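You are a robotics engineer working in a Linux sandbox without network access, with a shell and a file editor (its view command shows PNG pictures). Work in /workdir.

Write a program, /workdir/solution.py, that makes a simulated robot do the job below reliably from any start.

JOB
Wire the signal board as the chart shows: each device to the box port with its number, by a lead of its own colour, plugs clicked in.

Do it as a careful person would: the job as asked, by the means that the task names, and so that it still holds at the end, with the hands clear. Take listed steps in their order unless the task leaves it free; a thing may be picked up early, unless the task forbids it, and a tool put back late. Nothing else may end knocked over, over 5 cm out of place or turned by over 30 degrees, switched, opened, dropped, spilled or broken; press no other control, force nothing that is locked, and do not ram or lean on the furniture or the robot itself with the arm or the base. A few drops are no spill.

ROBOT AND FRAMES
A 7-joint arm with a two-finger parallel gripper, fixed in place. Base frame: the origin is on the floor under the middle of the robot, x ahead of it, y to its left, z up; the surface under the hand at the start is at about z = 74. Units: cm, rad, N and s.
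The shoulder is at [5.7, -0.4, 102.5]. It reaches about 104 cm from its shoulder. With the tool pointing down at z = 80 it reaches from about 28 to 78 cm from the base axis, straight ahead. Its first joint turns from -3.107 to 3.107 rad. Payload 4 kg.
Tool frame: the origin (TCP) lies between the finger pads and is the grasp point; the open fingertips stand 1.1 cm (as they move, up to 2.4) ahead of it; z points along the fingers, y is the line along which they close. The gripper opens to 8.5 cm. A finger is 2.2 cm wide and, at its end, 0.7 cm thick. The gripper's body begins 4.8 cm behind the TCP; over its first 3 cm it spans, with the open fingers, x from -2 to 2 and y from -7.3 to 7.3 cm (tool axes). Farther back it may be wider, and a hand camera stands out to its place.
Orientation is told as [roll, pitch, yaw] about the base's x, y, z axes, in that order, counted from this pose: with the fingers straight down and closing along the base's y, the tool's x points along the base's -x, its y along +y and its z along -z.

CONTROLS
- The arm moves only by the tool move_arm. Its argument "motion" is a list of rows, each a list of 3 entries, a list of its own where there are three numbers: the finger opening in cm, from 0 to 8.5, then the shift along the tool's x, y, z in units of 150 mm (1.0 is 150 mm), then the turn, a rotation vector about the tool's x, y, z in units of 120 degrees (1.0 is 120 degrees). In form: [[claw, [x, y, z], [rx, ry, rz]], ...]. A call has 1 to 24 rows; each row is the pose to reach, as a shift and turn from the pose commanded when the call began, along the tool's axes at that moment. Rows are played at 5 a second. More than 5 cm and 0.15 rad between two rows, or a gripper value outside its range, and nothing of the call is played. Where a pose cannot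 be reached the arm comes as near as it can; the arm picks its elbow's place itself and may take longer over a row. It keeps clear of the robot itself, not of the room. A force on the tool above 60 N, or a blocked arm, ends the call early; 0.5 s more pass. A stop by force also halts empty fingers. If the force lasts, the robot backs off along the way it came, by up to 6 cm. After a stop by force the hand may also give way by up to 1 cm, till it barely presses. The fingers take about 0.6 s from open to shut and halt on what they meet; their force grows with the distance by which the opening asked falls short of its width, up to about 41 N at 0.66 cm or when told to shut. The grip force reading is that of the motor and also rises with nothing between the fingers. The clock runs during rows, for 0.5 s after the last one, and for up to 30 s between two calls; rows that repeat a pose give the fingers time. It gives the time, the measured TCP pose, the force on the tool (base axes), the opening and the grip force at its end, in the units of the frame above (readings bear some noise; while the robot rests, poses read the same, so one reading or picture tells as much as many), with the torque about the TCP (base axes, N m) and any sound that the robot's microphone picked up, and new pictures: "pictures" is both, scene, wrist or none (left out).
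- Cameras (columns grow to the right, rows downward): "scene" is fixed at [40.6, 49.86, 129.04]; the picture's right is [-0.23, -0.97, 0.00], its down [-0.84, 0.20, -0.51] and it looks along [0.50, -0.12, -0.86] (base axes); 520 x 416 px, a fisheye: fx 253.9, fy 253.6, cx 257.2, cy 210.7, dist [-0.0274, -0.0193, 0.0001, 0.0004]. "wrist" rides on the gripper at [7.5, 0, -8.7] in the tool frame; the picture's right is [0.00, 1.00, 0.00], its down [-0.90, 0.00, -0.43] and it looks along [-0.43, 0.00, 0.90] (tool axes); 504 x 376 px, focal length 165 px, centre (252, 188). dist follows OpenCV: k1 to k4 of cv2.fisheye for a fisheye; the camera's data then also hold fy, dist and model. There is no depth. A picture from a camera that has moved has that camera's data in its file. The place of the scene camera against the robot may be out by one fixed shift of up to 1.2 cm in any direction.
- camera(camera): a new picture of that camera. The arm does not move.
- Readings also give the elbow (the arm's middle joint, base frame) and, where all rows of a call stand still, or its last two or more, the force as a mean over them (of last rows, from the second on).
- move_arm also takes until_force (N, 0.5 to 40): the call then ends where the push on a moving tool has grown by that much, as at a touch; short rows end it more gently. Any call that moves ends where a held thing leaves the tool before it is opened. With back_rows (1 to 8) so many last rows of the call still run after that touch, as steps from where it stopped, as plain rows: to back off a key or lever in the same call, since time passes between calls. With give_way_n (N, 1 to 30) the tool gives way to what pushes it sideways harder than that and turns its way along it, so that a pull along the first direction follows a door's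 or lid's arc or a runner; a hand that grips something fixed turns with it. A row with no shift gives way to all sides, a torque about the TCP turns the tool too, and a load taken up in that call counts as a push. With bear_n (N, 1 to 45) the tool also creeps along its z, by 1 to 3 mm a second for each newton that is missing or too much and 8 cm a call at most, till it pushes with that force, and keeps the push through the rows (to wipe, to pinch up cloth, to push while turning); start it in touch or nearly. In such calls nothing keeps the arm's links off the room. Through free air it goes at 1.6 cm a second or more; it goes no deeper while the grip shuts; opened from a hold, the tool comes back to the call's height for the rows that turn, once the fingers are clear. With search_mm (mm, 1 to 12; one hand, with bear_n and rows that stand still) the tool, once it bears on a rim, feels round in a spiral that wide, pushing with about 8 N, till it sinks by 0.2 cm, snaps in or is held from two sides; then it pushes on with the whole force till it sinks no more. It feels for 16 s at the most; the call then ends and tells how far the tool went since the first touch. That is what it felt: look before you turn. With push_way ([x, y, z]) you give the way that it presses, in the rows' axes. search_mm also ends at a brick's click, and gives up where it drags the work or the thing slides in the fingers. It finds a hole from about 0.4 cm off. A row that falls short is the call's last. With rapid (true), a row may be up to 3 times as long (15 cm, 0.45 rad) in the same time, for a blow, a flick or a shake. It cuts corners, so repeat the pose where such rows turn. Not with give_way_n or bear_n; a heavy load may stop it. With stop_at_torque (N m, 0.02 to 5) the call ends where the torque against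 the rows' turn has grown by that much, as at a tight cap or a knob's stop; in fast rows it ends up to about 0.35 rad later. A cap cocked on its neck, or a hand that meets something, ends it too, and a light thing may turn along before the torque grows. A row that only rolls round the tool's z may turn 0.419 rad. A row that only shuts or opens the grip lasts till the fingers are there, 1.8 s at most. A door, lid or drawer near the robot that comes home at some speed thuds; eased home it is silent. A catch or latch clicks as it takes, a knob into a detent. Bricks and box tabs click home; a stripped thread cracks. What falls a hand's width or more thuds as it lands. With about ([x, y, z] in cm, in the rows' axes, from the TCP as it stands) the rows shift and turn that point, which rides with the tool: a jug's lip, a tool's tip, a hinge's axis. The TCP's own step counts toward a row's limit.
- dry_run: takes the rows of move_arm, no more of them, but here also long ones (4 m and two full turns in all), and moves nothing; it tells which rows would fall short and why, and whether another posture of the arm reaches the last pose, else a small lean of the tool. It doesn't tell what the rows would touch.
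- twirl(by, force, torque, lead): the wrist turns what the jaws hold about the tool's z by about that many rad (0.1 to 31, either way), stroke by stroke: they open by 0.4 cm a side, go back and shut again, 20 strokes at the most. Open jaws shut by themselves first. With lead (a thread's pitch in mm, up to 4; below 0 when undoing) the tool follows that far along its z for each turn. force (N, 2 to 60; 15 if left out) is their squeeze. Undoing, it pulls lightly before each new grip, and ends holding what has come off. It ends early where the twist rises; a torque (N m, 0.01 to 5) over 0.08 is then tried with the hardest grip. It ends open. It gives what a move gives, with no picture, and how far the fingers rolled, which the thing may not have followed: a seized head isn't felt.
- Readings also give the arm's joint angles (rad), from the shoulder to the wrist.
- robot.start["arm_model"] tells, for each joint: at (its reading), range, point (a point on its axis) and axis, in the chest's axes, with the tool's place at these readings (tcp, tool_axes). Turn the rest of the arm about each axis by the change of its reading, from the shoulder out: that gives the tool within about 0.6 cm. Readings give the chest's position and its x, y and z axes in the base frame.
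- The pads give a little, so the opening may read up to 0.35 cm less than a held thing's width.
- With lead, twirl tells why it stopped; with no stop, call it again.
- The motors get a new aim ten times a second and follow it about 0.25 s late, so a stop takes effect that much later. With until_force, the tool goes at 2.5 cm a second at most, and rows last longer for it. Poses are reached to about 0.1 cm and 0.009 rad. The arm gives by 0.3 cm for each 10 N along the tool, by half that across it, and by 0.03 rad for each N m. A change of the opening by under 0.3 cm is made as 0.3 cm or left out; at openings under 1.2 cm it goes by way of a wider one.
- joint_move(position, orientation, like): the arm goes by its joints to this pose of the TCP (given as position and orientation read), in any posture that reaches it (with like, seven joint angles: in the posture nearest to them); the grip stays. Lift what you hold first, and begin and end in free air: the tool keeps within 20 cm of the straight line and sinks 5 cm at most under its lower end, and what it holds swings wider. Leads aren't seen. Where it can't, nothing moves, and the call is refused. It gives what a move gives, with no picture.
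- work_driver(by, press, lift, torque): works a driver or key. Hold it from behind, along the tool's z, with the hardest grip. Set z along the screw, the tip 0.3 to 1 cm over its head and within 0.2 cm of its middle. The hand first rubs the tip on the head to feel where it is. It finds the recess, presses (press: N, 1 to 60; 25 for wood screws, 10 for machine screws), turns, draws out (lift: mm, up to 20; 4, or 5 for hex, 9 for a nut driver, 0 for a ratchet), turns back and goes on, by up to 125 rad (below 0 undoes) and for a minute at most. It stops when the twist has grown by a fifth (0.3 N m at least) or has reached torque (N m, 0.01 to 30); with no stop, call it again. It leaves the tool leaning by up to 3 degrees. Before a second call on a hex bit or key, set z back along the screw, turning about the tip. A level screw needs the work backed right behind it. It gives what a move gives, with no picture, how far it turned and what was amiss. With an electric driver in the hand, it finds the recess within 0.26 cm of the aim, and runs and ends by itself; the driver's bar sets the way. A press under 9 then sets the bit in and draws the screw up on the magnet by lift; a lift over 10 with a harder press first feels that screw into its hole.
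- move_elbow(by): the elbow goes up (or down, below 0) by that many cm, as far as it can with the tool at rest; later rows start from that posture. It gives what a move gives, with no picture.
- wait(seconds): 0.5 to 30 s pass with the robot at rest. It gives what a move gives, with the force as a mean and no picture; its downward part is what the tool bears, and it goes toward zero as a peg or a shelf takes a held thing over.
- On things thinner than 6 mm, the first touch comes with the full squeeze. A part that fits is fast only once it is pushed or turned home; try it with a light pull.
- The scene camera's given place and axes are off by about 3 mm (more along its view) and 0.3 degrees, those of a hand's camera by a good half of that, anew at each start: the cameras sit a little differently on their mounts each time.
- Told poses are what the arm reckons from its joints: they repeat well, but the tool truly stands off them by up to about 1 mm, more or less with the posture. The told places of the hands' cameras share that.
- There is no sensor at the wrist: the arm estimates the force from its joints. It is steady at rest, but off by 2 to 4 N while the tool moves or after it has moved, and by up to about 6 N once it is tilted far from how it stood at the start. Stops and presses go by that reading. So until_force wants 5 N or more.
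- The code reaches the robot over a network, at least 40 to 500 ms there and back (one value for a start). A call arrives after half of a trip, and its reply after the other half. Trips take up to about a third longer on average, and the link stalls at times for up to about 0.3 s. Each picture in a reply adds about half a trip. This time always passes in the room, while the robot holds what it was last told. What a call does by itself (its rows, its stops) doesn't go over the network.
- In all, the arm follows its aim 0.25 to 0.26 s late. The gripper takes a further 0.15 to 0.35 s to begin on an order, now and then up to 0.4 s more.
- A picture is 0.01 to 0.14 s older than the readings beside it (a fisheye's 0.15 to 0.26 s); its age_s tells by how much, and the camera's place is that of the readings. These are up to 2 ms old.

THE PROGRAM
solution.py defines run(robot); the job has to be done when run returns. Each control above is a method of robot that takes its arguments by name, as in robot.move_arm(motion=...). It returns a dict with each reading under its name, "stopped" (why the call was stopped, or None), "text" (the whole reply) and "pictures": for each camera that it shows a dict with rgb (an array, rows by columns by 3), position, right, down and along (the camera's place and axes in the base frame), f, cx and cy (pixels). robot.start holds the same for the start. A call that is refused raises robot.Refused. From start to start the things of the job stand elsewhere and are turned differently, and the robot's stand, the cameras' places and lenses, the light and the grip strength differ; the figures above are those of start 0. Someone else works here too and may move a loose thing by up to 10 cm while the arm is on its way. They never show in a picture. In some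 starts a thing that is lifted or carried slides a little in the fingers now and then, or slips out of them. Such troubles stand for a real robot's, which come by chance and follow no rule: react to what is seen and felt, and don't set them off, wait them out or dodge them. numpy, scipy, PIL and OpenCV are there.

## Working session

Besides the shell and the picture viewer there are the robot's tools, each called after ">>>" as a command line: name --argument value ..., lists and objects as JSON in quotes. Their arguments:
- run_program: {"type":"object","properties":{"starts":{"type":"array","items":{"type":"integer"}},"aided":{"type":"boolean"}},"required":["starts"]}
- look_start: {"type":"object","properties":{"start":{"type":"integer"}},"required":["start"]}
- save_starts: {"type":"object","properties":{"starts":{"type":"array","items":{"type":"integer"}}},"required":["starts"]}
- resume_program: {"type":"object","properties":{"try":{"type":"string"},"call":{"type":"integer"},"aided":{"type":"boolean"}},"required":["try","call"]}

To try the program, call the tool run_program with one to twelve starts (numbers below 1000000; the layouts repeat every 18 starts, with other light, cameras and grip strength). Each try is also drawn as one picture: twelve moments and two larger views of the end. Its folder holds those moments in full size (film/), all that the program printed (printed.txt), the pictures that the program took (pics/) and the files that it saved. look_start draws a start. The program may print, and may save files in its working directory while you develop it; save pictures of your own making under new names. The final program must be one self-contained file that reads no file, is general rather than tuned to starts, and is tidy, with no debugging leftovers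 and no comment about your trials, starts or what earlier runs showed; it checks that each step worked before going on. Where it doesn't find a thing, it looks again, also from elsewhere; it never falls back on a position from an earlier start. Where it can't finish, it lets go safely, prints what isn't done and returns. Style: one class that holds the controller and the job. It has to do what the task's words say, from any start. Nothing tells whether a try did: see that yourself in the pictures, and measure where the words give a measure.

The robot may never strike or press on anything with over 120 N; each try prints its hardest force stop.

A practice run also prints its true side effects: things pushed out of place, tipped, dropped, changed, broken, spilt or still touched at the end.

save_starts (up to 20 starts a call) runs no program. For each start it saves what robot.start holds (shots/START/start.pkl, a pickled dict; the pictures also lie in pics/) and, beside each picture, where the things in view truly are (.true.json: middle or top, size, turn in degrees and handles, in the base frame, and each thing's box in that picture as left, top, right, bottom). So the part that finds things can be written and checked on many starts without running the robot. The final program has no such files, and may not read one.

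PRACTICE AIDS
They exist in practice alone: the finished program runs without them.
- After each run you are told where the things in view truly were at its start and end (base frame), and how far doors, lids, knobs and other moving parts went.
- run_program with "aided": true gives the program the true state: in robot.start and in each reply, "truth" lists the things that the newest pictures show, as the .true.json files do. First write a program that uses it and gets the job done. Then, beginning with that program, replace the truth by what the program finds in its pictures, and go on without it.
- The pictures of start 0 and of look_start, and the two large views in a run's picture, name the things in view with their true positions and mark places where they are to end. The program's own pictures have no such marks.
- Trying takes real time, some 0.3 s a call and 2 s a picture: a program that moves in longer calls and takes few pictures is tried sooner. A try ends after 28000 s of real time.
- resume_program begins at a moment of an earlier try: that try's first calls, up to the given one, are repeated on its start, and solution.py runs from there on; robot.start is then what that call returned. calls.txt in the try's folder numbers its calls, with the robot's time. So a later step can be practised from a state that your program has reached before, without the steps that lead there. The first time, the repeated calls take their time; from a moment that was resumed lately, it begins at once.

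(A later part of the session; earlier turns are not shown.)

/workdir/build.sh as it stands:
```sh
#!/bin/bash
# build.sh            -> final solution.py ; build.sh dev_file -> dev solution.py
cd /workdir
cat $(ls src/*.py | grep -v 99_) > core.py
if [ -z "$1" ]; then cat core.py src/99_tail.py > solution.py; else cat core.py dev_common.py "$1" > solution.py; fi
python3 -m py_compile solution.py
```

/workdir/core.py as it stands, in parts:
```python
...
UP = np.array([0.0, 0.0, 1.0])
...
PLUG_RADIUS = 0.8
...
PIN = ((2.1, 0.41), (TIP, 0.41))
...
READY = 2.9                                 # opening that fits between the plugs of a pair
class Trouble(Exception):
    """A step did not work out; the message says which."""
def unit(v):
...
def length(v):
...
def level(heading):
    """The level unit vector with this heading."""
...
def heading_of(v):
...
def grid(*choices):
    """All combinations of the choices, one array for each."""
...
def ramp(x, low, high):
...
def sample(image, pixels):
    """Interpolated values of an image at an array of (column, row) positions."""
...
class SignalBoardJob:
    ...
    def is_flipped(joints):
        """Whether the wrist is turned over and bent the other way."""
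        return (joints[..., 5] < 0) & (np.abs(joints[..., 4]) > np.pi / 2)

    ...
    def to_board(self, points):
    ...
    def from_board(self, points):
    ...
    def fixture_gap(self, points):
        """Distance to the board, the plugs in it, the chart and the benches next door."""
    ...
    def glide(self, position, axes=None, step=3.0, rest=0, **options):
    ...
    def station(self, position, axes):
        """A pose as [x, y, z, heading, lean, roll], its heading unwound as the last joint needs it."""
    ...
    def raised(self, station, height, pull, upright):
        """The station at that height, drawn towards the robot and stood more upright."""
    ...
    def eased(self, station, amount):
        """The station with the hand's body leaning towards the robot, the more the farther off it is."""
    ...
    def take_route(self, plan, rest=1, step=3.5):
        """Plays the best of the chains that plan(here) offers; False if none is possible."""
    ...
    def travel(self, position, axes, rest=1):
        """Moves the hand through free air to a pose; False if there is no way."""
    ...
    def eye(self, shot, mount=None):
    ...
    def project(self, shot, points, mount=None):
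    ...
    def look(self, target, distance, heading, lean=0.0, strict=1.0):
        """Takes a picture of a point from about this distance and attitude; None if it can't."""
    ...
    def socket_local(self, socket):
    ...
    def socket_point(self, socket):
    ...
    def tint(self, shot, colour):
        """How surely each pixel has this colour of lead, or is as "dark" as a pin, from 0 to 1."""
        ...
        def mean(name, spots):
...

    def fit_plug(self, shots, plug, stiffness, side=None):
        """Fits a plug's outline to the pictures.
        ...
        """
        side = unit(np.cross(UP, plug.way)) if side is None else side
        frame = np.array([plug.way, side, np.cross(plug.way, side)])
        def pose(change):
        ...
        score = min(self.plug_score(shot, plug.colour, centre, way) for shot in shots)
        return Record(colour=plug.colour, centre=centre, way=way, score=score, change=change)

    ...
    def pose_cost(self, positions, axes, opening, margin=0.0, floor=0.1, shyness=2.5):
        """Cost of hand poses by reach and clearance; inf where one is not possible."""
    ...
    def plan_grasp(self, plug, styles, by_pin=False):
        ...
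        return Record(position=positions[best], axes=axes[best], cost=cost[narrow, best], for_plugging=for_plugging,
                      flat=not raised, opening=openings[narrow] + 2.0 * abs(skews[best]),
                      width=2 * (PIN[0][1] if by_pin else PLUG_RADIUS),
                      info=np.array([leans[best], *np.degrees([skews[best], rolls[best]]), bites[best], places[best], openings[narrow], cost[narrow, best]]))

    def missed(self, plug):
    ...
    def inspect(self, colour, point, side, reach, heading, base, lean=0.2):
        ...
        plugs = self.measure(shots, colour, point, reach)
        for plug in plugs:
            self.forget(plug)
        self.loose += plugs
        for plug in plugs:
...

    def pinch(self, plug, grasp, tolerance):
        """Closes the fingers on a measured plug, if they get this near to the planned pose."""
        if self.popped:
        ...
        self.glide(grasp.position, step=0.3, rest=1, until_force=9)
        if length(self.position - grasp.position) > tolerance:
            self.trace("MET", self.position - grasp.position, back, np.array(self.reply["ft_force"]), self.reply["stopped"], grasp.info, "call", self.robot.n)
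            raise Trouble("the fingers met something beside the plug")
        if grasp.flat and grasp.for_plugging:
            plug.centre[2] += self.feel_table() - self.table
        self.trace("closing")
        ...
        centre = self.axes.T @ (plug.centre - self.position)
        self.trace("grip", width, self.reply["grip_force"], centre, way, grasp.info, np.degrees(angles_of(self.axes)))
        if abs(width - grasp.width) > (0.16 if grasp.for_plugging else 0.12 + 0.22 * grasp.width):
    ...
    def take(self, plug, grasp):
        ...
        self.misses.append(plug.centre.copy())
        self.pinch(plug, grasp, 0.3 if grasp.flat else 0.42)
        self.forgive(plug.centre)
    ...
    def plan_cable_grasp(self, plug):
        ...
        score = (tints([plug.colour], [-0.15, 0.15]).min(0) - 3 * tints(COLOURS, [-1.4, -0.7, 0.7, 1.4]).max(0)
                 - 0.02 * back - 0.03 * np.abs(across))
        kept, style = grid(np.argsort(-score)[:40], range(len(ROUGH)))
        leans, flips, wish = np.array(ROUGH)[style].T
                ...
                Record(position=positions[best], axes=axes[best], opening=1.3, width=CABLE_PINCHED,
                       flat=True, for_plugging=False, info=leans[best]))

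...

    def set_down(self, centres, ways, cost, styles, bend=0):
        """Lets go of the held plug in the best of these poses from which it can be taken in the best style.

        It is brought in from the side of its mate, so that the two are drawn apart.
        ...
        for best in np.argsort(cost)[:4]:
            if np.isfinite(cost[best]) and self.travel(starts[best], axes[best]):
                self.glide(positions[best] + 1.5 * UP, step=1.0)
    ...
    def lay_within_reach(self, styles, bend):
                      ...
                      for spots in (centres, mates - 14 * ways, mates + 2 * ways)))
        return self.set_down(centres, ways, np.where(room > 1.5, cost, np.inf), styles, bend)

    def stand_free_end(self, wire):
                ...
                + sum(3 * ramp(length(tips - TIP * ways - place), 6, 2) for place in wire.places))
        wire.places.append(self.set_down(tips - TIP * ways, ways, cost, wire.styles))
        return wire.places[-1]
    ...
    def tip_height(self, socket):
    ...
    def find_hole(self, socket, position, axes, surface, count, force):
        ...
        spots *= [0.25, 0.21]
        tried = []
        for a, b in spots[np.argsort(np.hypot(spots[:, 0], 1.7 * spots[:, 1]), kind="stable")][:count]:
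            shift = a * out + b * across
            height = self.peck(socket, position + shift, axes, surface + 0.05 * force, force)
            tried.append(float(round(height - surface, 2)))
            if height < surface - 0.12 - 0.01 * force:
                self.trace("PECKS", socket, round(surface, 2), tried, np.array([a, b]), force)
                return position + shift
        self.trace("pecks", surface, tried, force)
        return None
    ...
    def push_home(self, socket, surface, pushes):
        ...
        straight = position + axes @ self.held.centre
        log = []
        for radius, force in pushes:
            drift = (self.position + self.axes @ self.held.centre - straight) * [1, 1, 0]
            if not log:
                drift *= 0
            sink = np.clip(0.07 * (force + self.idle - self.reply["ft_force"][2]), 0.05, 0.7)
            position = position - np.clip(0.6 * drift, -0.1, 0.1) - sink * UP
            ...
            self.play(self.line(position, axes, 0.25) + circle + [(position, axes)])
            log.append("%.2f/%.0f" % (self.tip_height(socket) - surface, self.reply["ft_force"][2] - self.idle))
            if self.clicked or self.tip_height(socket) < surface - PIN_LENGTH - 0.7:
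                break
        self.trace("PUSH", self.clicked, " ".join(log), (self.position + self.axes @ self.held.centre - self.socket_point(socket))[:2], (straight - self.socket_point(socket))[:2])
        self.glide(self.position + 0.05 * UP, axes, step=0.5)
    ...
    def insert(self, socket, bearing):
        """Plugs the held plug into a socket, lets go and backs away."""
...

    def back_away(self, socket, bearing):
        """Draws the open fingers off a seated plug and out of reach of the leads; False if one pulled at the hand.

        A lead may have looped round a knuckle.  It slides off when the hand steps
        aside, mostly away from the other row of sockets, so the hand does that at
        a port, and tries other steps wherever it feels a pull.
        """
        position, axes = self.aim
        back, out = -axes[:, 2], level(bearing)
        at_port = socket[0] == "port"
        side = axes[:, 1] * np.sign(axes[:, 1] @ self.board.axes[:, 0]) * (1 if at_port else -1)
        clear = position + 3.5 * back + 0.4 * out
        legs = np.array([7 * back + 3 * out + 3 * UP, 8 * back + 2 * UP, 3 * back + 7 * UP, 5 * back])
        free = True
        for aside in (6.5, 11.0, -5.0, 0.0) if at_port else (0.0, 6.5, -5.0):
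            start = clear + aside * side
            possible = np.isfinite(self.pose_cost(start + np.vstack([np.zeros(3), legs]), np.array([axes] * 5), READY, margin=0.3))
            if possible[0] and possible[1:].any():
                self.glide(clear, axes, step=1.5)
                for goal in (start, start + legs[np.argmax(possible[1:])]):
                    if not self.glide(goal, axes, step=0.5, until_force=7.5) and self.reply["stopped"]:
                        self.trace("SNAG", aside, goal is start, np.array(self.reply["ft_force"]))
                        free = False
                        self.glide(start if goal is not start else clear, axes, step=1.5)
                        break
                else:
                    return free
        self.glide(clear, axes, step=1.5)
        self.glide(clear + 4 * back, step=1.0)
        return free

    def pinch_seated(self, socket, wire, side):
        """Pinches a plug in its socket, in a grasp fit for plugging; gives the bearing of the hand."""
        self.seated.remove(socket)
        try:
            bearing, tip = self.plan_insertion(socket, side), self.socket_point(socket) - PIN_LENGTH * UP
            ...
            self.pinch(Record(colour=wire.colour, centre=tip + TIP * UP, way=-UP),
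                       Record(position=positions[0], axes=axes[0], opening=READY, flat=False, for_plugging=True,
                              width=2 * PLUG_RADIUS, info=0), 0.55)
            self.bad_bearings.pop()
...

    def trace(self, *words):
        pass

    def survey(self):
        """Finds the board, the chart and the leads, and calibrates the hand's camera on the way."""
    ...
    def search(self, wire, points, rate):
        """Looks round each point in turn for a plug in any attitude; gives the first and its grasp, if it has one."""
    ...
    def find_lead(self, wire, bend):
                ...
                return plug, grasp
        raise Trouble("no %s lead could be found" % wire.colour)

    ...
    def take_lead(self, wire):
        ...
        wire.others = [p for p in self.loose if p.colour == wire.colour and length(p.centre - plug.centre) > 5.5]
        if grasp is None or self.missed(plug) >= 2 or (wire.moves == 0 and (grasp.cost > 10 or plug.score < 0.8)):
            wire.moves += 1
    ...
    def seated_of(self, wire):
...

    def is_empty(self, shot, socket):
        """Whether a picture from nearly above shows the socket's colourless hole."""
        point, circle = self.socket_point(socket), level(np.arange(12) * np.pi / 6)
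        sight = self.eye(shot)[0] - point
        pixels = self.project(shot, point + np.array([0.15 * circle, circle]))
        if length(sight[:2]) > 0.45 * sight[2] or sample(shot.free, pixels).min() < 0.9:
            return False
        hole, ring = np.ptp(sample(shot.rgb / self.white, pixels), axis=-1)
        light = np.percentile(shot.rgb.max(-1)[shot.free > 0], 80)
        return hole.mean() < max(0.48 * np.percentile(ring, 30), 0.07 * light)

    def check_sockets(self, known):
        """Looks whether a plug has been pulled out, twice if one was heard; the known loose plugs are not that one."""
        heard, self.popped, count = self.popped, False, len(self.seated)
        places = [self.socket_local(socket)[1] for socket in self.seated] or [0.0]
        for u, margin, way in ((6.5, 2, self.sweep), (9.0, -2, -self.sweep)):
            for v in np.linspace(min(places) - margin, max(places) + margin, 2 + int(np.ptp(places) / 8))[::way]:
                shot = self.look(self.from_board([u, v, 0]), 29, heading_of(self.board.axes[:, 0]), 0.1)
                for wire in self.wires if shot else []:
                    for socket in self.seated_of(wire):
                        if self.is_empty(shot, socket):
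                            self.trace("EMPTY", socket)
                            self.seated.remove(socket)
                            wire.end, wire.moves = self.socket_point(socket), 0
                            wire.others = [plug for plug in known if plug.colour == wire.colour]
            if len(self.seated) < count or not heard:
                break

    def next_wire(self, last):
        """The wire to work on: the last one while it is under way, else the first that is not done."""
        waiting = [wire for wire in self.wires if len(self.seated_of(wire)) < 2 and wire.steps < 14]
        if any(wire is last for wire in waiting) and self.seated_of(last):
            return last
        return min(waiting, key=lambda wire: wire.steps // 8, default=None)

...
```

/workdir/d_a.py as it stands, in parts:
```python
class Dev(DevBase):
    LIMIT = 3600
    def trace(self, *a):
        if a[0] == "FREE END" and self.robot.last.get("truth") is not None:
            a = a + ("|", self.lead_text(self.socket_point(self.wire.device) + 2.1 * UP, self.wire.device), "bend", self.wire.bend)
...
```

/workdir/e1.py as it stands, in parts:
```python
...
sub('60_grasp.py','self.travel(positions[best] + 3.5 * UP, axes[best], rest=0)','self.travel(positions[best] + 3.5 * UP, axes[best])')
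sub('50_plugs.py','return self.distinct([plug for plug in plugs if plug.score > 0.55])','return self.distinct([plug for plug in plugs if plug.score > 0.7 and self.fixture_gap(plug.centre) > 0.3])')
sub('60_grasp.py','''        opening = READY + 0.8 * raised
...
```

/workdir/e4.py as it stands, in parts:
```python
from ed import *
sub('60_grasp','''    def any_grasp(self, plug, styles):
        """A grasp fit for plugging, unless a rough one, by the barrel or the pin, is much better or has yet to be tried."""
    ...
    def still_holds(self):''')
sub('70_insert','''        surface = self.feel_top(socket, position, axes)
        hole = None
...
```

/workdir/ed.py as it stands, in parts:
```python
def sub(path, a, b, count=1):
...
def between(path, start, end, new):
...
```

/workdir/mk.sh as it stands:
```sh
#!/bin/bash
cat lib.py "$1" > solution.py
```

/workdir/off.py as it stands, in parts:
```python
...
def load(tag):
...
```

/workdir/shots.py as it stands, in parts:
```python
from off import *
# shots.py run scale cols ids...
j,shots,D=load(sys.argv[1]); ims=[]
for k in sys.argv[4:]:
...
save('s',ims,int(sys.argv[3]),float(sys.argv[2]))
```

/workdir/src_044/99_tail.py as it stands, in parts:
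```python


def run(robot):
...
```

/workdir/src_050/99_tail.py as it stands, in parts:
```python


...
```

View /workdir/v/s.png

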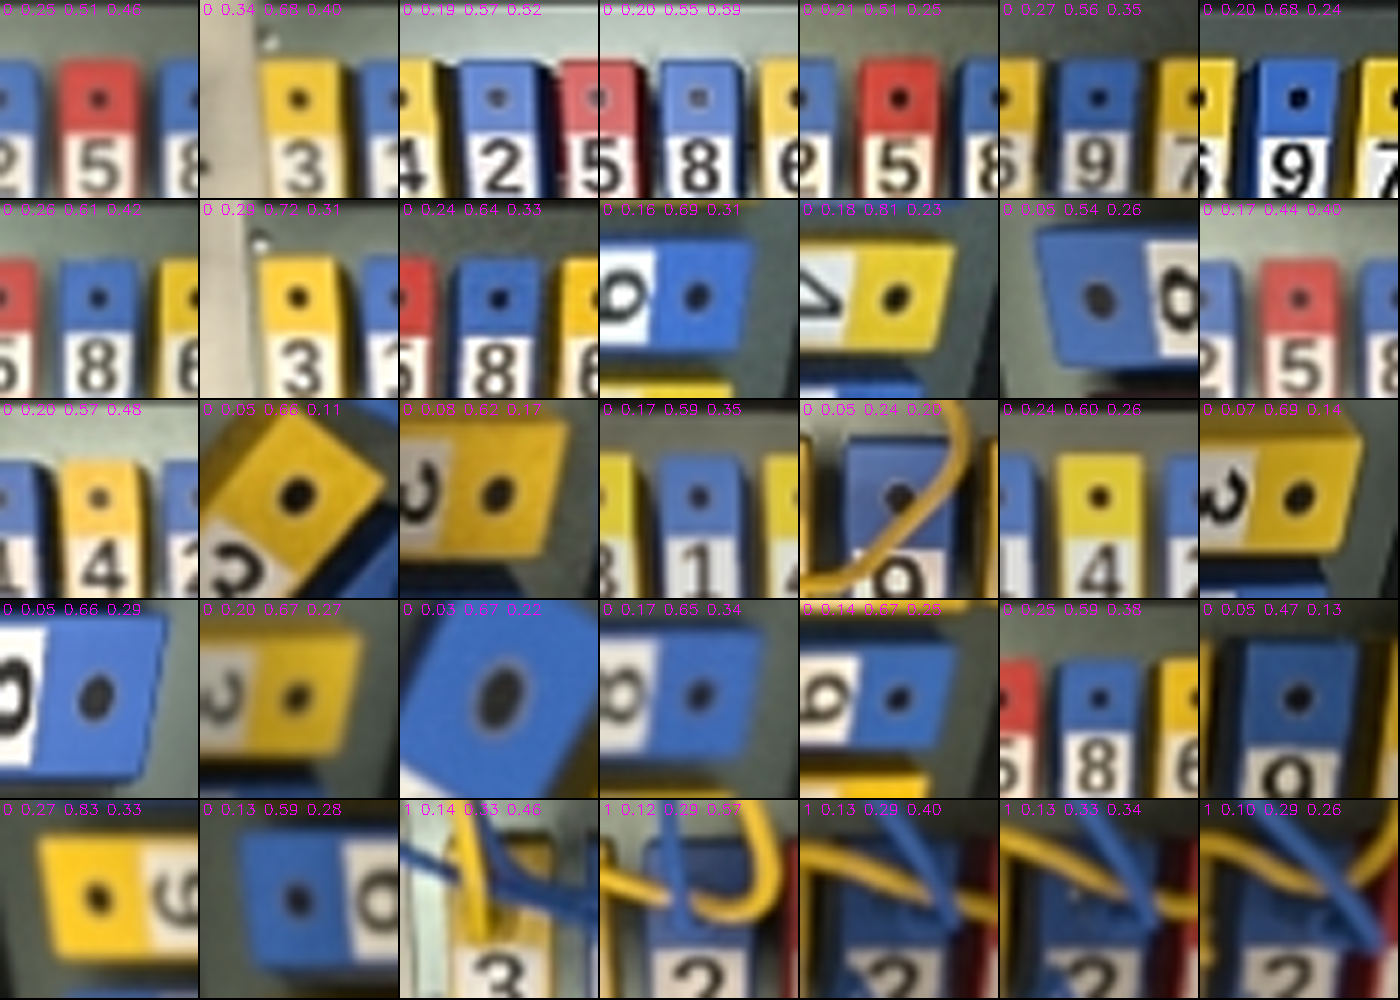

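```bash
cd /workdir && cat ed.py && python3 - <<'E'
from ed import *
sub('10_kin','''        """Whether the wrist is turned over and bent the other way."""
        return (joints[..., 5] < 0) & (np.abs(joints[..., 4]) > np.pi / 2)''',
'''        """Whether the shoulder or the wrist is turned over and bent the other way."""
        return (np.abs(joints[..., 2]) > 1.7) | (joints[..., 5] < 0) & (np.abs(joints[..., 4]) > np.pi / 2)''')
between('70_insert','    def back_away(','    def pinch_seated(','''    def back_away(self, socket, bearing):
        """Draws the open fingers off a seated plug and out of reach of the leads; False if one pulled at the hand.

        A lead with both ends in may have looped round the hand, mostly from below,
        so the hand first rises at a port, and tries other ways out where it feels a pull.
        """
        position, axes = self.aim
        back, out = -axes[:, 2], level(bearing)
        side = axes[:, 1] * np.sign(axes[:, 1] @ self.board.axes[:, 0]) * (1 if socket[0] == "port" else -1)
        clear = position + 3.2 * back + 0.3 * out
        steps = [9 * UP, 5 * UP, 6.5 * side, 6 * UP - 4 * side, 3 * side + 2 * UP]
        steps.insert(3 if socket[0] == "port" else 0, 0 * UP)
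        legs = np.array([7 * back + 3 * out + 3 * UP, 8 * back + 2 * UP, 3 * back + 7 * UP, 5 * back])
        free = True
        self.glide(clear, axes, step=1.5)
        for start in clear + np.array(steps):
            goals = start + np.vstack([np.zeros(3), legs])
            possible = np.isfinite(self.pose_cost(goals, np.array([axes] * len(goals)), READY, margin=0.3))
            if not (possible[0] and possible[1:].any()):
                continue
            if self.feel_way(start, axes):
                if self.feel_way(start + legs[np.argmax(possible[1:])], axes):
                    return free
                self.glide(start, axes, step=1.5)
            self.trace("SNAG", start - clear, self.position - start)
            free = False
            self.glide(clear, axes, step=1.5)
        self.glide(clear + 3 * back + 5 * UP, step=0.5)
        return free

    def feel_way(self, position, axes):
        """Moves slowly towards a pose; False if something held the hand back."""
        return self.glide(position, axes, step=0.5, until_force=7.5) or not self.reply["stopped"]

''')
between('80_job','    def is_empty(','    def next_wire(','''    def is_empty(self, shot, socket):
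        """Whether a picture from nearly above shows the socket's colourless hole, and not just yellow blurred with blue."""
        point, circle = self.socket_point(socket), level(np.arange(12) * np.pi / 6)
        sight = self.eye(shot)[0] - point
        pixels = self.project(shot, point + np.multiply.outer([0.15, 1.0, 0.55], circle))
        if length(sight[:2]) > 0.45 * sight[2] or sample(shot.free, pixels).min() < 0.9:
            return False
        hole, ring, _ = np.ptp(sample(shot.rgb / self.white, pixels), axis=-1)
        light = np.percentile(shot.rgb.max(-1)[shot.free > 0], 80)
        blurred = min(sample(self.tint(shot, colour), pixels[2]).max() for colour in ("yellow", "blue")) > 0.25
        return not blurred and hole.mean() < max(0.48 * np.percentile(ring, 30), 0.07 * light)

    def check_sockets(self, known):
        """Looks whether a plug has been pulled out; the known loose plugs are not that one.

        If one was heard, it looks twice and one picture is proof; else it takes two.
        """
        heard, self.popped, count, sightings = self.popped, False, len(self.seated), []
        places = [self.socket_local(socket)[1] for socket in self.seated] or [0.0]
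        for u, margin, way in ((6.5, 2, self.sweep), (9.0, -2, -self.sweep)):
            for v in np.linspace(min(places) - margin, max(places) + margin, 2 + int(np.ptp(places) / 8))[::way]:
                shot = self.look(self.from_board([u, v, 0]), 29, heading_of(self.board.axes[:, 0]), 0.1)
                sightings += [socket for socket in self.seated if shot and self.is_empty(shot, socket)]
            for wire in self.wires:
                for socket in self.seated_of(wire):
                    if sightings.count(socket) >= (1 if heard else 2):
                        self.trace("EMPTY", socket)
                        self.seated.remove(socket)
                        wire.end, wire.moves = self.socket_point(socket), 0
                        wire.others = [plug for plug in known if plug.colour == wire.colour]
            if len(self.seated) < count or not (heard or sightings):
                break

''')
E
./build.sh d_a.py && python3 - <<'E'
import pickle, numpy as np, re
from off import *
R=pickle.load(open('v/empty.pkl','rb'))
R=[x for x in R if x[5]<max(0.48*x[6],0.07)]
last=None; res={}
for x in R:
    if x[0]!=last: j,shots,_=load(x[0][5:]); last=x[0]
    e=j.is_empty(shots[x[1]],(x[2],x[3])); res.setdefault((x[2],bool(x[4])),[]).append(e)
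    if x[4] and e: print(x)
for k,v in res.items(): print(k,len(v),sum(v))
E
```

```text
def sub(path, a, b, count=1):
    path='/workdir/src/'+path+('' if path.endswith('.py') else '.py')
    s=open(path).read(); assert a in s, (path,a); open(path,'w').write(s.replace(a,b,count))
def between(path, start, end, new):
    path='/workdir/src/'+path+('' if path.endswith('.py') else '.py')
    s=open(path).read(); a=s.index(start); b=s.index(end,a) if end else len(s); open(path,'w').write(s[:a]+new+s[b:])
('device', False) 392 383
('port', False) 277 277
('device', True) 5 0
```

```bash
cd /workdir && grep -A28 "CHECKPOINT w4" runs/050_start29/log.txt | cut -c1-230; python3 shots.py 050_start29 1 3 61 62 63 64 65 66 67 68 69
```

```text
[  855  724] CHECKPOINT w4 call 391
[  855  725] insertion ('device', 4) 145.0 2.65 #61
[  860  729] chosen red [-12.96  -1.15  -3.2 ] 70.0 False -1.0 #62
[  867  737] measured [-13.05  -1.27   0.8 ] [74.57 -0.  ] 0.73 #64
[  874  743] cable 0.68 9.25 2.5 0.3 -6.15 #66
[  881  746] closing #66
[  882  748] grip 0.15 44.8 [0.92 0.08 2.37] [ 0.91 -0.   -0.42] -25.0 [ 74.58 -24.92   0.17] #66
[  882  748] TROUBLE the fingers did not close on the plug alone #66
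[  886  750] insertion ('device', 4) 145.0 2.65 #66
[  892  755] measured [-14.46  -0.72   0.8 ] [70.22 -0.  ] 0.78 #68
[  901  759] closing #68
[  903  760] grip 0.8 44.6 [3.44 0.04 1.89] [-1.   -0.    0.01] [ 0.    0.    0.    0.62  3.35  1.3  10.76] [-109.58   -0.4     0.4 ] #68
[  905  763] play failed: [42.96 14.57 79.6 ] [ 0.89  0.69  0.74  2.03 -0.73  0.7  -1.58] ['stopped in row 1: the held thing left the tool; the commanded pose is now the measured one']
[  905  763] TROUBLE the hand was stopped on its way: stopped in row 1: the held thing left the tool; the commanded pose is now the measured one #68
[  910  769] insertion ('device', 4) 145.0 2.65 #68
[  915  774] HEARD thud, thud call 421
[ 1014  851] elbow [ 1.36  0.56  0.84  2.09 -0.41  0.61 -0.8 ] -> [ 0.85  0.45  0.12  2.06  0.26  0.58 -1.46] [0.06 0.04 0.04] 3.0s
[ 1229 1006] elbow [ 1.04  0.51  0.78  1.99 -0.5   0.38  0.03] -> [ 0.76  0.44  0.38  1.98  0.08  0.34 -0.52] [ 0.01 -0.04  0.  ] 2.8s
[ 1315 1069] TROUBLE no red lead could be found #212
[ 1319 1070] insertion ('device', 4) 145.0 2.65 #212
[ 1381 1105] elbow [ 1.41  0.59  0.92  2.08 -0.49  0.64 -0.71] -> [ 1.13  0.48  0.5   2.07 -0.08  0.57 -1.12] [0.04 0.01 0.04] 2.4s
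[ 1462 1154] elbow [ 1.36  0.56  0.84  2.09 -0.41  0.6  -0.8 ] -> [ 1.18  0.49  0.57  2.08 -0.14  0.55 -1.07] [ 0.03 -0.01  0.02] 2.1s
[ 1545 1205] elbow [ 1.39  0.57  0.87  2.09 -0.43  0.61 -0.78] -> [ 1.03  0.47  0.35  2.07  0.07  0.56 -1.28] [-0.02  0.04 -0.05] 2.7s
[ 1680 1287] elbow [ 1.03  0.5   0.76  1.98 -0.45  0.39 -0.02] -> [ 0.66  0.43  0.24  1.97  0.27  0.36 -0.7 ] [ 0.   -0.05 -0.02] 3.1s
[ 1687 1292] TROUBLE no red lead could be found #342
[ 1691 1294] insertion ('device', 4) 145.0 2.65 #342
[ 1885 1401] elbow [ 1.06  0.52  0.81  2.   -0.55  0.39  0.07] -> [ 0.82  0.44  0.46  1.98 -0.02  0.34 -0.42] [ 0.02 -0.02  0.01] 2.7s
[ 1992 1464] elbow [ 1.36  0.56  0.84  2.08 -0.4   0.61 -0.8 ] -> [ 1.17  0.49  0.56  2.08 -0.12  0.56 -1.08] [ 0.05  0.08 -0.05] 2.1s
[ 2051 1499] TROUBLE no red lead could be found #472
```

View /workdir/v/s.png

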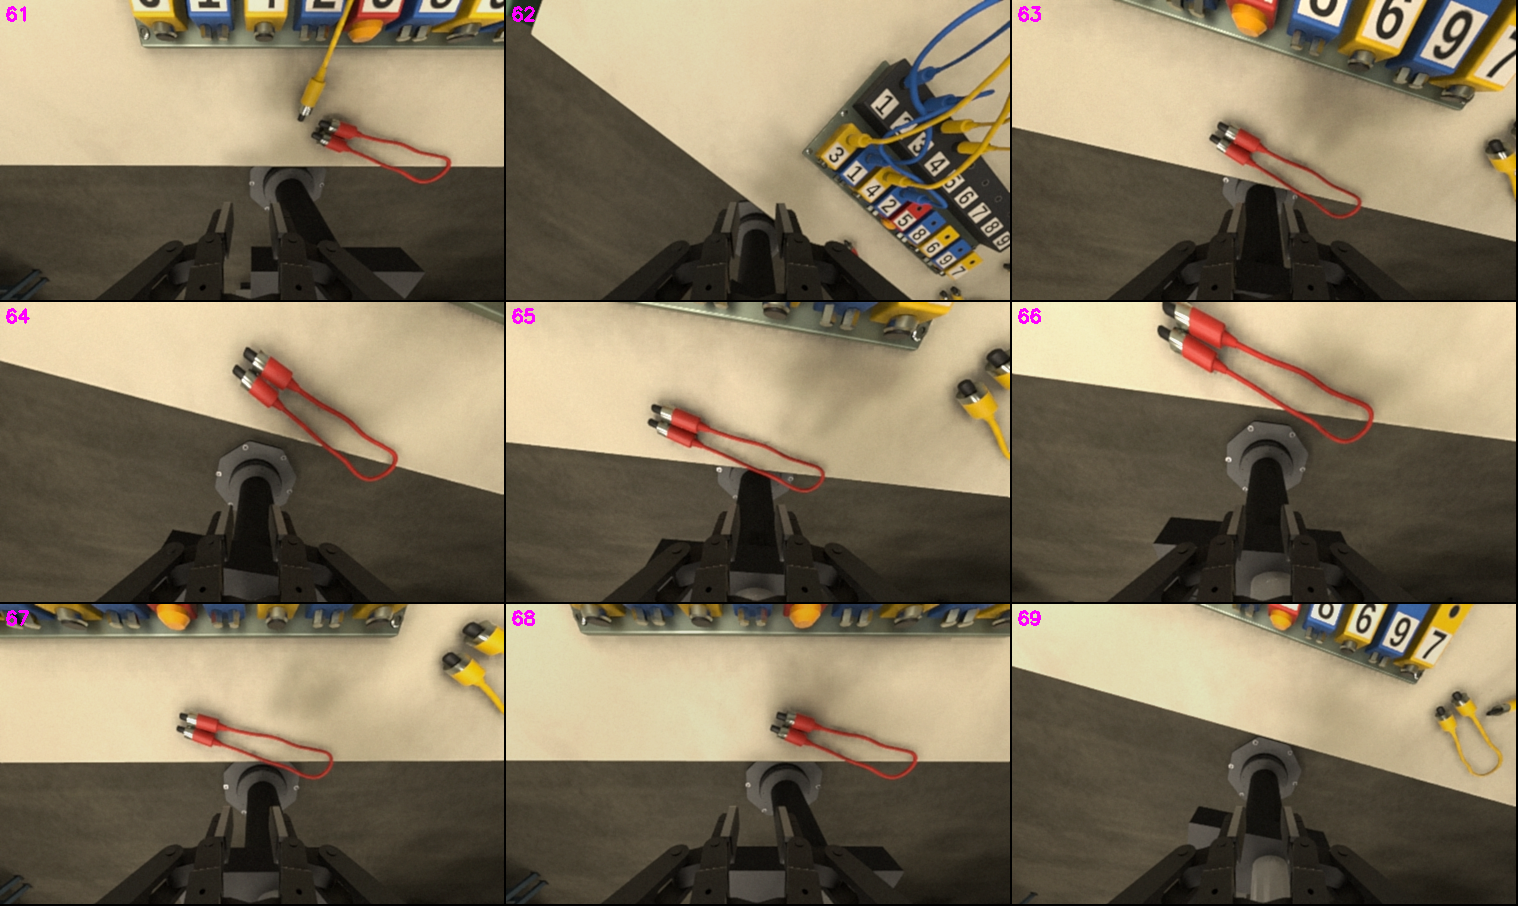

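```bash
cd /workdir && python3 - <<'E'
from off import *
for run in (29,30,31,32,34,35,36,37,38,40,43,51):
    j,shots,_=load('050_start%d'%run); last=None; out=[]
    log=open('runs/050_start%d/log.txt'%run).read()
    import re
    t4=int(re.search(r"\[\s*(\d+).*CHECKPOINT w4",log)[1])+12
    for k,s in enumerate(shots):
        if s.time>t4: break
        P=np.array([j.to_board(np.array(t['centre']))[:2] for t in s.truth or [] if t['name'].startswith('red plug')])
        if len(P)==2:
            P=P[np.argsort(P[:,0])]
            if last is None or np.abs(P-last).max()>0.7: out.append('#%d@%d %s'%(k,s.time,np.round(P,1).tolist())); last=P
    print(run,'edge %.1f'%j.edge,*out)
E
```

```text
29 edge -17.9 #0@14 [[-14.2, -0.3], [-11.0, -1.5]] #12@93 [[-14.2, -0.3], [-12.6, -1.2]]
30 edge -17.9 #0@13 [[-14.7, 10.4], [-11.3, 9.8]]
31 edge -17.9 #0@13 [[-13.8, -4.4], [-10.4, -4.4]]
32 edge -17.9 #0@12 [[-13.4, -0.3], [-10.4, 1.3]]
34 edge -17.9 #0@13 [[-13.9, 1.1], [-10.5, 1.2]]
35 edge -17.9 #0@14 [[-12.0, -3.7], [-8.7, -2.9]]
36 edge -17.9 #0@12 [[-14.2, 5.0], [-10.8, 5.5]] #37@577 [[-14.4, 4.2], [-10.8, 5.4]]
37 edge -18.1 #0@12 [[-14.9, 4.9], [-11.5, 4.7]]
38 edge -17.9 #0@13 [[-14.3, 2.7], [-11.0, 2.2]]
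40 edge -18.1 #0@12 [[-12.2, 8.6], [-8.8, 8.4]]
43 edge -17.9 #0@12 [[-12.1, 9.3], [-8.7, 9.4]]
51 edge -17.9 #0@12 [[-12.8, 12.1], [-9.5, 11.2]]
```

```bash
cd /workdir && head -24 runs/050_start29/log.txt | cut -c1-260; python3 shots.py 050_start29 0.8 3 9 10 11 12 13 14
```

```text
[   10    4] swing True 9.2s
[   59   41] survey [56.25 11.97 78.06] 18
[   59   41] CHECKPOINT w0 call 27
[   59   41] insertion ('device', 1) 100.0 0.63 #9
[   59   42] chosen blue [-7.01 29.7  -3.2 ] -120.0 False -1.0 #9
[   67   48] measured [-7.17 29.55  0.8 ] [-122.32   -0.  ] 0.96 #11
[   67   48] measured [-4.15 27.93  0.8 ] [-122.68   -0.  ] 0.95 #11
[   75   53] closing #11
[   76   54] grip 1.53 44.8 [-0.07 -0.09  1.88] [-1.  0.  0.] [0.   0.   0.   0.62 0.   2.9  0.  ] [57.5  -0.   -0.29] #11
[   84   68] play failed: [54.77 -5.31 83.7 ] [-0.48  0.73 -0.42  1.61  0.12  0.87  1.28] ['stopped in row 9: the arm was blocked; the commanded pose is now the measured one']
[   84   68] TROUBLE the hand was stopped on its way: stopped in row 9: the arm was blocked; the commanded pose is now the measured one #11
[   89   72] insertion ('device', 1) 100.0 0.63 #11
[  129  107] measured [ 17.77 -19.3    0.8 ] [94.33 -0.  ] 0.85 #24
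[  141  115] measured [-10.62   1.93   0.8 ] [-103.31    0.  ] 0.88 #28
[  153  122] closing #28
[  155  124] grip 1.55 44.8 [-0.5  -0.02  1.93] [0.74 0.   0.67] [42.    0.    0.    0.62 -0.1   2.3   2.98] [-103.51   42.11    0.4 ] #28
[  156  128] insertion ('device', 1) 110.0 0.83 #28
[  171  144] HANGS 0.9 [-0.5  0.5] [-10.7   4.6   2.5] #29
[  171  144] hanging #29
[  187  161] PECKS ('device', 1) -0.05 [-0.43] [0. 0.] 6 #29
[  195  171] PUSH True -0.50/8 -0.64/15 -0.72/19 -1.11/15 [0.01 0.02] [ 0.01 -0.  ] #29
[  213  196] measured [-8.72  3.31  1.54] [140.61 -28.23] 0.95 #31
[  213  196] FREE END [-10.7   4.6] (array([-8.72,  3.31,  1.54]), array([140.61, -28.23]), True) | tail(2 -2 3) via (2 11 1)(5 11 1) bend -0.0 #31
[  219  203] closing #31
```

View /workdir/v/s.png

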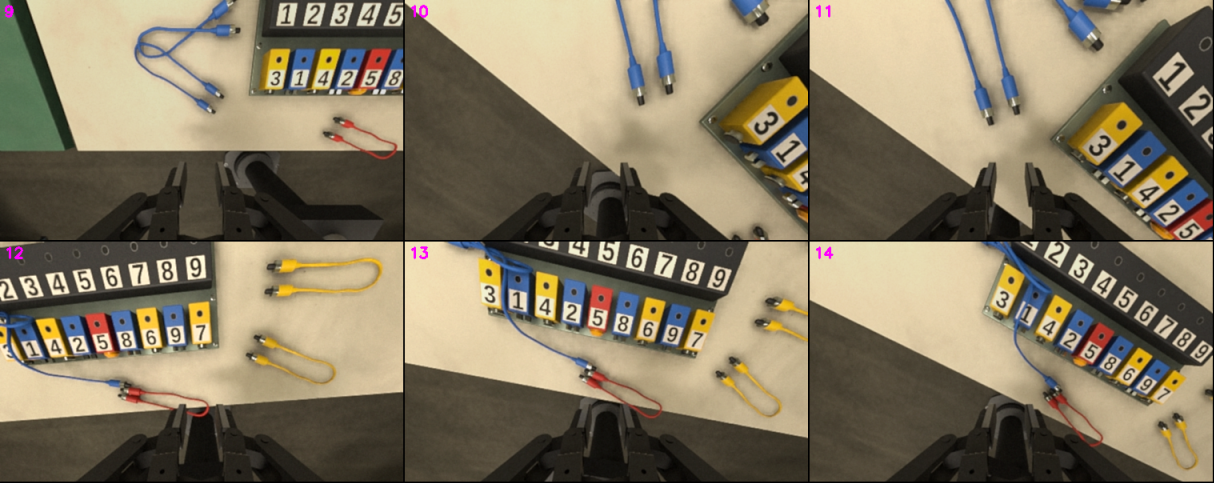

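```bash
cd /workdir && python3 - <<'E'
import re,glob,numpy as np
for f in sorted(glob.glob('runs/050_*/log.txt')):
    out=[]; m=None; loose=False; ms=[]
    for l in open(f):
        if 'CHECKPOINT' in l: w=l.split()[-3]
        if 'FREE END' in l: loose=False
        if "insertion ('device'" in l: loose=True
        a=re.search(r"measured \[\s*(\S+)\s+(\S+)\s+(\S+)\s*\] \[\s*(\S+)",l)
        if a: m=[float(x) for x in a.groups()]
        a=re.search(r"set down \[\s*(\S+)\s+(\S+)\s+\S+\s*\] (\S+) \S+ (\S+)",l)
        if a and loose: out.append("%s(%.0f %.0f h%.0f)>(%.0f %.0f h%.0f c%.0f)"%(w,m[0],m[1],m[3],*map(float,a.groups())))
    print(f[14:16],*out)
E
```

```text
29 w1(3 26 h89)>(-9 27 h100 c3) w1(-9 27 h137)>(-9 36 h100 c3) w2(18 17 h-112)>(-6 -45 h-100 c7) w3(15 24 h-119)>(-3 27 h-40 c5) w5(-6 -29 h71)>(3 -27 h60 c3) w6(-4 -35 h128)>(-9 -27 h100 c2) w7(21 -19 h94)>(6 -30 h40 c3)
30 w2(16 23 h-126)>(3 30 h-40 c4) w2(3 29 h-90)>(-6 30 h-60 c3) w2(-6 29 h-110)>(-12 24 h-80 c5) w5(13 18 h-37)>(-6 33 h60 c4) w8(12 -27 h89)>(-3 -33 h-60 c4)
31 w1(8 26 h-89)>(0 27 h-40 c1) w3(20 31 h-72)>(3 33 h-20 c5) w8(20 -30 h104)>(12 -27 h60 c1)
32 w3(18 28 h-113)>(0 30 h-40 c4)
34 w3(12 27 h-90)>(0 27 h-40 c2) w5(20 25 h-98)>(0 30 h-40 c4) w8(22 -30 h97)>(6 -30 h60 c2)
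35 w2(9 27 h-90)>(0 30 h-40 c3) w3(31 23 h-53)>(0 27 h-40 c4) w6(2 -27 h92)>(-6 -30 h60 c2) w7(19 -20 h71)>(3 -30 h40 c5) w7(4 -30 h32)>(-12 -27 h-100 c5) w8(21 -29 h80)>(3 -33 h40 c7) w8(3 -32 h46)>(12 -36 h20 c4) w8(8 -31 h63)>(-6 -30 h-80 c5)
36 w2(19 27 h-89)>(0 33 h-40 c4) w2(0 32 h-90)>(-9 27 h-60 c5) w7(20 -20 h95)>(6 -30 h60 c2) w8(30 -27 h68)>(6 -30 h60 c3)
37 w0(-10 26 h-94)>(-3 -48 h-100 c8) w1(5 30 h-84)>(-6 27 h-40 c6) w3(9 26 h-91)>(-0 30 h-20 c5) w4(-15 4 h87)>(-3 -30 h100 c4) w5(25 28 h-90)>(-6 -30 h-80 c8) w8(23 -30 h98)>(9 -30 h60 c2)
38 w3(12 27 h-93)>(0 30 h-40 c2) w5(16 30 h-79)>(0 33 h-40 c2) w7(12 -27 h90)>(3 -30 h60 c2) w8(22 -25 h117)>(3 -30 h60 c3)
40 w2(12 27 h-90)>(-0 30 h-40 c2) w3(23 15 h-107)>(3 33 h-40 c6) w4(-11 6 h-145)>(6 30 h-40 c4)
43 w0(16 -27 h71)>(-12 -21 h60 c9) w2(-10 -31 h121)>(-12 -21 h60 c8) w3(-3 -28 h105)>(-9 -30 h-100 c6) w4(-9 9 h91)>(-3 48 h100 c7) w5(12 27 h-90)>(-12 24 h80 c9) w6(22 22 h-96)>(12 27 h-40 c9) w6(13 27 h-57)>(18 36 h20 c5) w6(18 36 h22)>(21 24 h0 c5) w8(-6 7 h153)>(-9 -30 h-100 c5) w8(-10 -27 h-100)>(-9 -27 h-100 c6) w8(-16 -19 h161)>(-9 -30 h-100 c3) w8(-6 11 h168)>(-3 36 h80 c5) w8(-3 23 h166)>(-6 30 h80 c5)
51 w0(-6 29 h-108)>(-9 -36 h-100 c8) w1(4 29 h-94)>(-6 30 h80 c6) w1(-6 30 h139)>(-6 45 h100 c7) w3(12 27 h-82)>(0 27 h-40 c3) w5(18 17 h-95)>(-12 24 h100 c8) w6(6 -27 h90)>(-12 -27 h-100 c6) w7(12 -29 h90)>(-12 -30 h-100 c6) w7(-13 -30 h-144)>(-6 -36 h-80 c4) w7(-6 -36 h-86)>(-12 -42 h-100 c4) w8(19 -19 h105)>(-12 -27 h-100 c7)
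```

```bash
cd /workdir && python3 - <<'E'
from ed import *
# cable pinch
sub('60_grasp','''                 - 0.02 * back - 0.03 * np.abs(across))
''','''                 - 0.02 * back - 0.03 * np.abs(across) - ramp(self.to_board(centres)[:, 0] - self.edge, 2.5, 1.0))
''')
sub('60_grasp','''        if grasp.flat and grasp.for_plugging:
            plug.centre[2]''','''        if grasp.on_table:
            plug.centre[2]''')
sub('60_grasp','''flat=not raised, opening=openings[narrow] + 2.0 * abs(skews[best]),
                      width=2 * (PIN[0][1] if by_pin else PLUG_RADIUS),''','''on_table=for_plugging and not raised, tolerance=0.42 if raised else 0.3,
                      opening=openings[narrow] + 2.0 * abs(skews[best]), width=2 * (PIN[0][1] if by_pin else PLUG_RADIUS),''')
sub('60_grasp','''    def pinch(self, plug, grasp, tolerance):
        """Closes the fingers on a measured plug, if they get this near to the planned pose."""''','''    def pinch(self, plug, grasp):
        """Closes the fingers on a measured plug, if they get near enough to the planned pose."""''')
sub('60_grasp','length(self.position - grasp.position) > tolerance','length(self.position - grasp.position) > grasp.tolerance')
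sub('60_grasp','self.pinch(plug, grasp, 0.3 if grasp.flat else 0.42)','self.pinch(plug, grasp)')
sub('60_grasp','flat=True, for_plugging=False, info=leans[best]))','on_table=True, tolerance=0.3, for_plugging=False, info=leans[best]))')
sub('70_insert','''opening=READY, flat=False, for_plugging=True,
                              width=2 * PLUG_RADIUS, info=0), 0.55)''','''opening=READY, width=2 * PLUG_RADIUS,
                              on_table=False, tolerance=0.55, for_plugging=True, info=0))''')
sub('80_job','(wire.moves == 0 and (grasp.cost > 10 or plug.score < 0.8))','(wire.moves < 3 and grasp.cost > 10) or (wire.moves == 0 and plug.score < 0.8)')
sub('80_job','''        raise Trouble("no %s lead could be found" % wire.colour)''','''        wire.steps += 3
        raise Trouble("no %s lead could be found" % wire.colour)''')
# high carry
sub('60_grasp','''    def set_down(self, centres, ways, cost, styles, bend=0):
        """Lets go of the held plug in the best of these poses from which it can be taken in the best style.
''','''    def lift_across(self, position, axes):
        """Takes a loose lead to a pose; where the board is in between, so high that the other plug passes over it."""
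        track = np.linspace(self.position, position, 20) * [1, 1, 0] + (self.table + 1) * UP
        if self.fixture_gap(track[2:-2]).min() > 0.5:
            return self.travel(position, axes)

        def plan(here):
            goal = self.station(position, axes)
            heights, uprights, eases = grid([39.0, 34.0], [0.0, 1.0], [0.0, 0.4, 0.8])
            chains = [[here, *(self.eased(self.raised(end, height, 0, upright), ease) for end in (here, goal)), goal]
                      for height, upright, ease in zip(heights, uprights, eases)]
            return chains, 2 * (39 - heights)

        self.trace("across")
        return self.take_route(plan)

    def set_down(self, centres, ways, cost, styles, bring, bend=0):
        """Brings the held plug to the best of these poses from which it can be taken in the best style, and lets go.
''')
sub('60_grasp','if np.isfinite(cost[best]) and self.travel(starts[best], axes[best]):','if np.isfinite(cost[best]) and bring(starts[best], axes[best]):')
sub('60_grasp','np.where(room > 1.5, cost, np.inf), styles, bend)','np.where(room > 1.5, cost, np.inf), styles, self.lift_across, bend)')
sub('60_grasp','ways, cost, wire.styles))','ways, cost, wire.styles, self.travel))')
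E
grep -n "\.flat\b" src/*; ./build.sh d_a.py; python3 t_smoke.py 2>&1 | tail -5
```

```text
    chosen yellow [-82.33 -40.37  -3.2 ] 140.0 True 0
find Trouble no yellow lead could be found 23.4s
ready None 0.0s
    cable -0.08 4.0 0.0 0.3 inf
aside None 0.9s
```

```bash
cd /workdir && cat sm.py && python3 - <<'E'
from ed import *
sub('60_grasp',''',
                      info=np.array([leans[best], *np.degrees([skews[best], rolls[best]]), bites[best], places[best], openings[narrow], cost[narrow, best]]))''',')')
sub('60_grasp',', info=leans[best]))','))')
sub('70_insert',', for_plugging=True, info=0))',', for_plugging=True))')
sub('60_grasp','self.reply["stopped"], grasp.info, "call"','self.reply["stopped"], "call"')
sub('60_grasp','centre, way, grasp.info, np.degrees','centre, way, getattr(grasp, "cost", 0.0), np.degrees')
sub('60_grasp','''        for plug in plugs:
            self.trace("measured", self.to_board(plug.centre) + [0, 0, 4], np.degrees([heading_of(plug.way), np.arcsin(plug.way[2])]), plug.score)
''','''        self.trace("measured", plugs)
''')
sub('70_insert','''        tried = []
''','')
sub('70_insert','''            tried.append(float(round(height - surface, 2)))
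''','''            self.trace("peck", float(round(height - surface, 2)))
''')
sub('70_insert','round(surface, 2), tried, np','round(surface, 2), "@", np')
sub('70_insert','self.trace("pecks", surface, tried, force)','self.trace("pecks", surface, "@", force)')
sub('70_insert','''        log = []
        for radius, force in pushes:
            drift = (self.position + self.axes @ self.held.centre - straight) * [1, 1, 0]
            if not log:
                drift *= 0
''','''        drift = np.zeros(3)
        for radius, force in pushes:
''')
sub('70_insert','''            log.append("%.2f/%.0f" % (self.tip_height(socket) - surface, self.reply["ft_force"][2] - self.idle))
''','''            drift = (self.position + self.axes @ self.held.centre - straight) * [1, 1, 0]
            self.trace("push", "%.2f/%.0f" % (self.tip_height(socket) - surface, self.reply["ft_force"][2] - self.idle))
''')
sub('70_insert','self.clicked, " ".join(log),','self.clicked, "@",')
sub('50_plugs','def fit_plug(self, shots, plug, stiffness, side=None):','def fit_plug(self, shots, plug, stiffness):')
sub('50_plugs','side = unit(np.cross(UP, plug.way)) if side is None else side','side = unit(np.cross(UP, plug.way))')
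sub('50_plugs','score=score, change=change)','score=score)')
s=open('dev_common.py').read()
s=s.replace('''    def trace(self, *a):
        self.log(''','''    bits = []
    def trace(self, *a):
        if a[0] in ("peck", "push"): return self.bits.append(a[1])
        if a[0] == "measured":
            for p in a[1]: self.log("measured", self.to_board(p.centre) + [0, 0, 4], np.degrees([heading_of(p.way), np.arcsin(p.way[2])]), round(float(p.score), 2), "#%d" % (len(self.shots) - 1))
            return
        if any(isinstance(x, str) and x == "@" for x in a):
            bits = " ".join(map(str, self.bits)) if a[0] == "PUSH" else list(self.bits); self.bits.clear()
            a = [bits if isinstance(x, str) and x == "@" else x for x in a]
        self.log(''')
open('dev_common.py','w').write(s)
E
cat > build.sh <<'E'
#!/bin/bash
# build.sh            -> final solution.py ; build.sh dev_file -> dev solution.py
cd /workdir
cat $(ls src/*.py | grep -v 99_) > core.py
if [ -z "$1" ]; then
python3 - <<'P'
import re
s = open('core.py').read() + open('src/99_tail.py').read()
s = s.replace('    def trace(self, *words):\n        pass\n\n', '')
s = re.sub(r'^ *self\.trace\(.*\n', '', s, flags=re.M)
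assert 'trace' not in s
open('solution.py', 'w').write(s)
P
else cat core.py dev_common.py "$1" > solution.py; fi
python3 -m py_compile solution.py
E
./build.sh && wc solution.py && awk 'length>130' solution.py | wc -l && awk 'length>120' solution.py | wc -l; ./build.sh d_a.py; python3 t_smoke.py 2>&1 | tail -3
```

```text
import sys,glob,re
# compact summary of logs: sm.py run-number [starts]
for d in sorted(glob.glob('/workdir/runs/%s_start*'%sys.argv[1]),key=lambda d:int(d.split('start')[1])):
    st=d.split('start')[1]
    if len(sys.argv)>2 and st not in sys.argv[2:]: continue
    out=[]
    for l in open(d+'/log.txt'):
        m=re.match(r'\[ *(\d+) +\d+\] (.*)',l)
        if not m:
            if l.strip(): out.append('\n   '+l.strip()[:150])
            continue
        t,b=m.groups(); k=b.split()[0]; sh=b.split('#')[-1] if '#' in b else ''
        if k=='CHECKPOINT': out.append('\n %s@%s/%ss'%(b.split()[1],b.split()[3],t))
        elif k=='chosen': out.append('pick'+('' if 'True' in b else '(crude)'))
        elif k=='PECKS':
            s=re.match(r"PECKS \('(.)\w+', (\d)\) (\S+) \[(.*?)\]",b); out.append('%s%s:%d'%(s[1],s[2],len(s[4].split(',')))+('' if abs(float(s[3]))<0.25 else '(s%s)'%s[3]))
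        elif k=='PUSH': out[-1]+='/%d%s'%(b.count('/'),'' if 'True' in b else ' NOCLICK')
        elif k=='FREE':
            n=[float(x) for x in re.findall(r'-?\d+\.?\d*',b.split('|')[0].split('#')[0])]
            if 'None' in b: out.append('B:none#%s'%sh+' '+b.split('|')[-1].split('via')[0].strip()*('|' in b))
            else: out.append('B(%.1f %.0f h%d p%d)%s'%(n[2],n[3],n[5],n[6],'' if 'True' in b else 'crude'))
        elif k=='TROUBLE': out.append('!%s#%s'%(b[8:].split(' #')[0].replace('the ','')[-42:],sh))
        elif k=='HANGS':
            n=[float(x) for x in re.findall(r'-?\d+\.?\d*',b)]; out.append('h?#%s'%sh if n[0]<0.45 else 'h%+.0f'%n[1])
        elif k=='pecks': out.append('x')
        elif k=='set': out.append('set')
        elif k=='MET': out.append('MET')
        elif k=='drawn': out.append('drawn')
        elif k in('cable','swing','measured','insertion','closing','hanging','grip','pecks','survey'): pass
        elif k=='elbow': out.append('e')
        elif 'held t' in b: out.append('SLIP')
        else: out.append(b[:110])
    print('== start',st,' '.join(out))
  1934  12515 105952 solution.py
2
32
    T('grasp',lambda:j.any_grasp(p,STEEP).info)
                     ^^^^^^^^^^^^^^^^^^^^^^^^^
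AttributeError: 'types.SimpleNamespace' object has no attribute 'info'
```

```bash
cd /workdir && sed -i 's/STEEP).info/STEEP).cost/' t_smoke.py && python3 t_smoke.py 2>&1 | cut -c1-150 | tail -14
```

```text
grasp 0.528263312544854 0.1s
Traceback (most recent call last):
  File "/workdir/t_smoke.py", line 34, in <module>
    T('pin',lambda:j.plan_grasp(p,ROUGH,True).info)
    ~^^^^^^^^^^^^^^^^^^^^^^^^^^^^^^^^^^^^^^^^^^^^^^
  File "/workdir/t_smoke.py", line 29, in T
    try: r=f()
           ~^^
  File "/workdir/t_smoke.py", line 34, in <lambda>
    T('pin',lambda:j.plan_grasp(p,ROUGH,True).info)
                   ^^^^^^^^^^^^^^^^^^^^^^^^^^^^^^^
AttributeError: 'types.SimpleNamespace' object has no attribute 'info'
```

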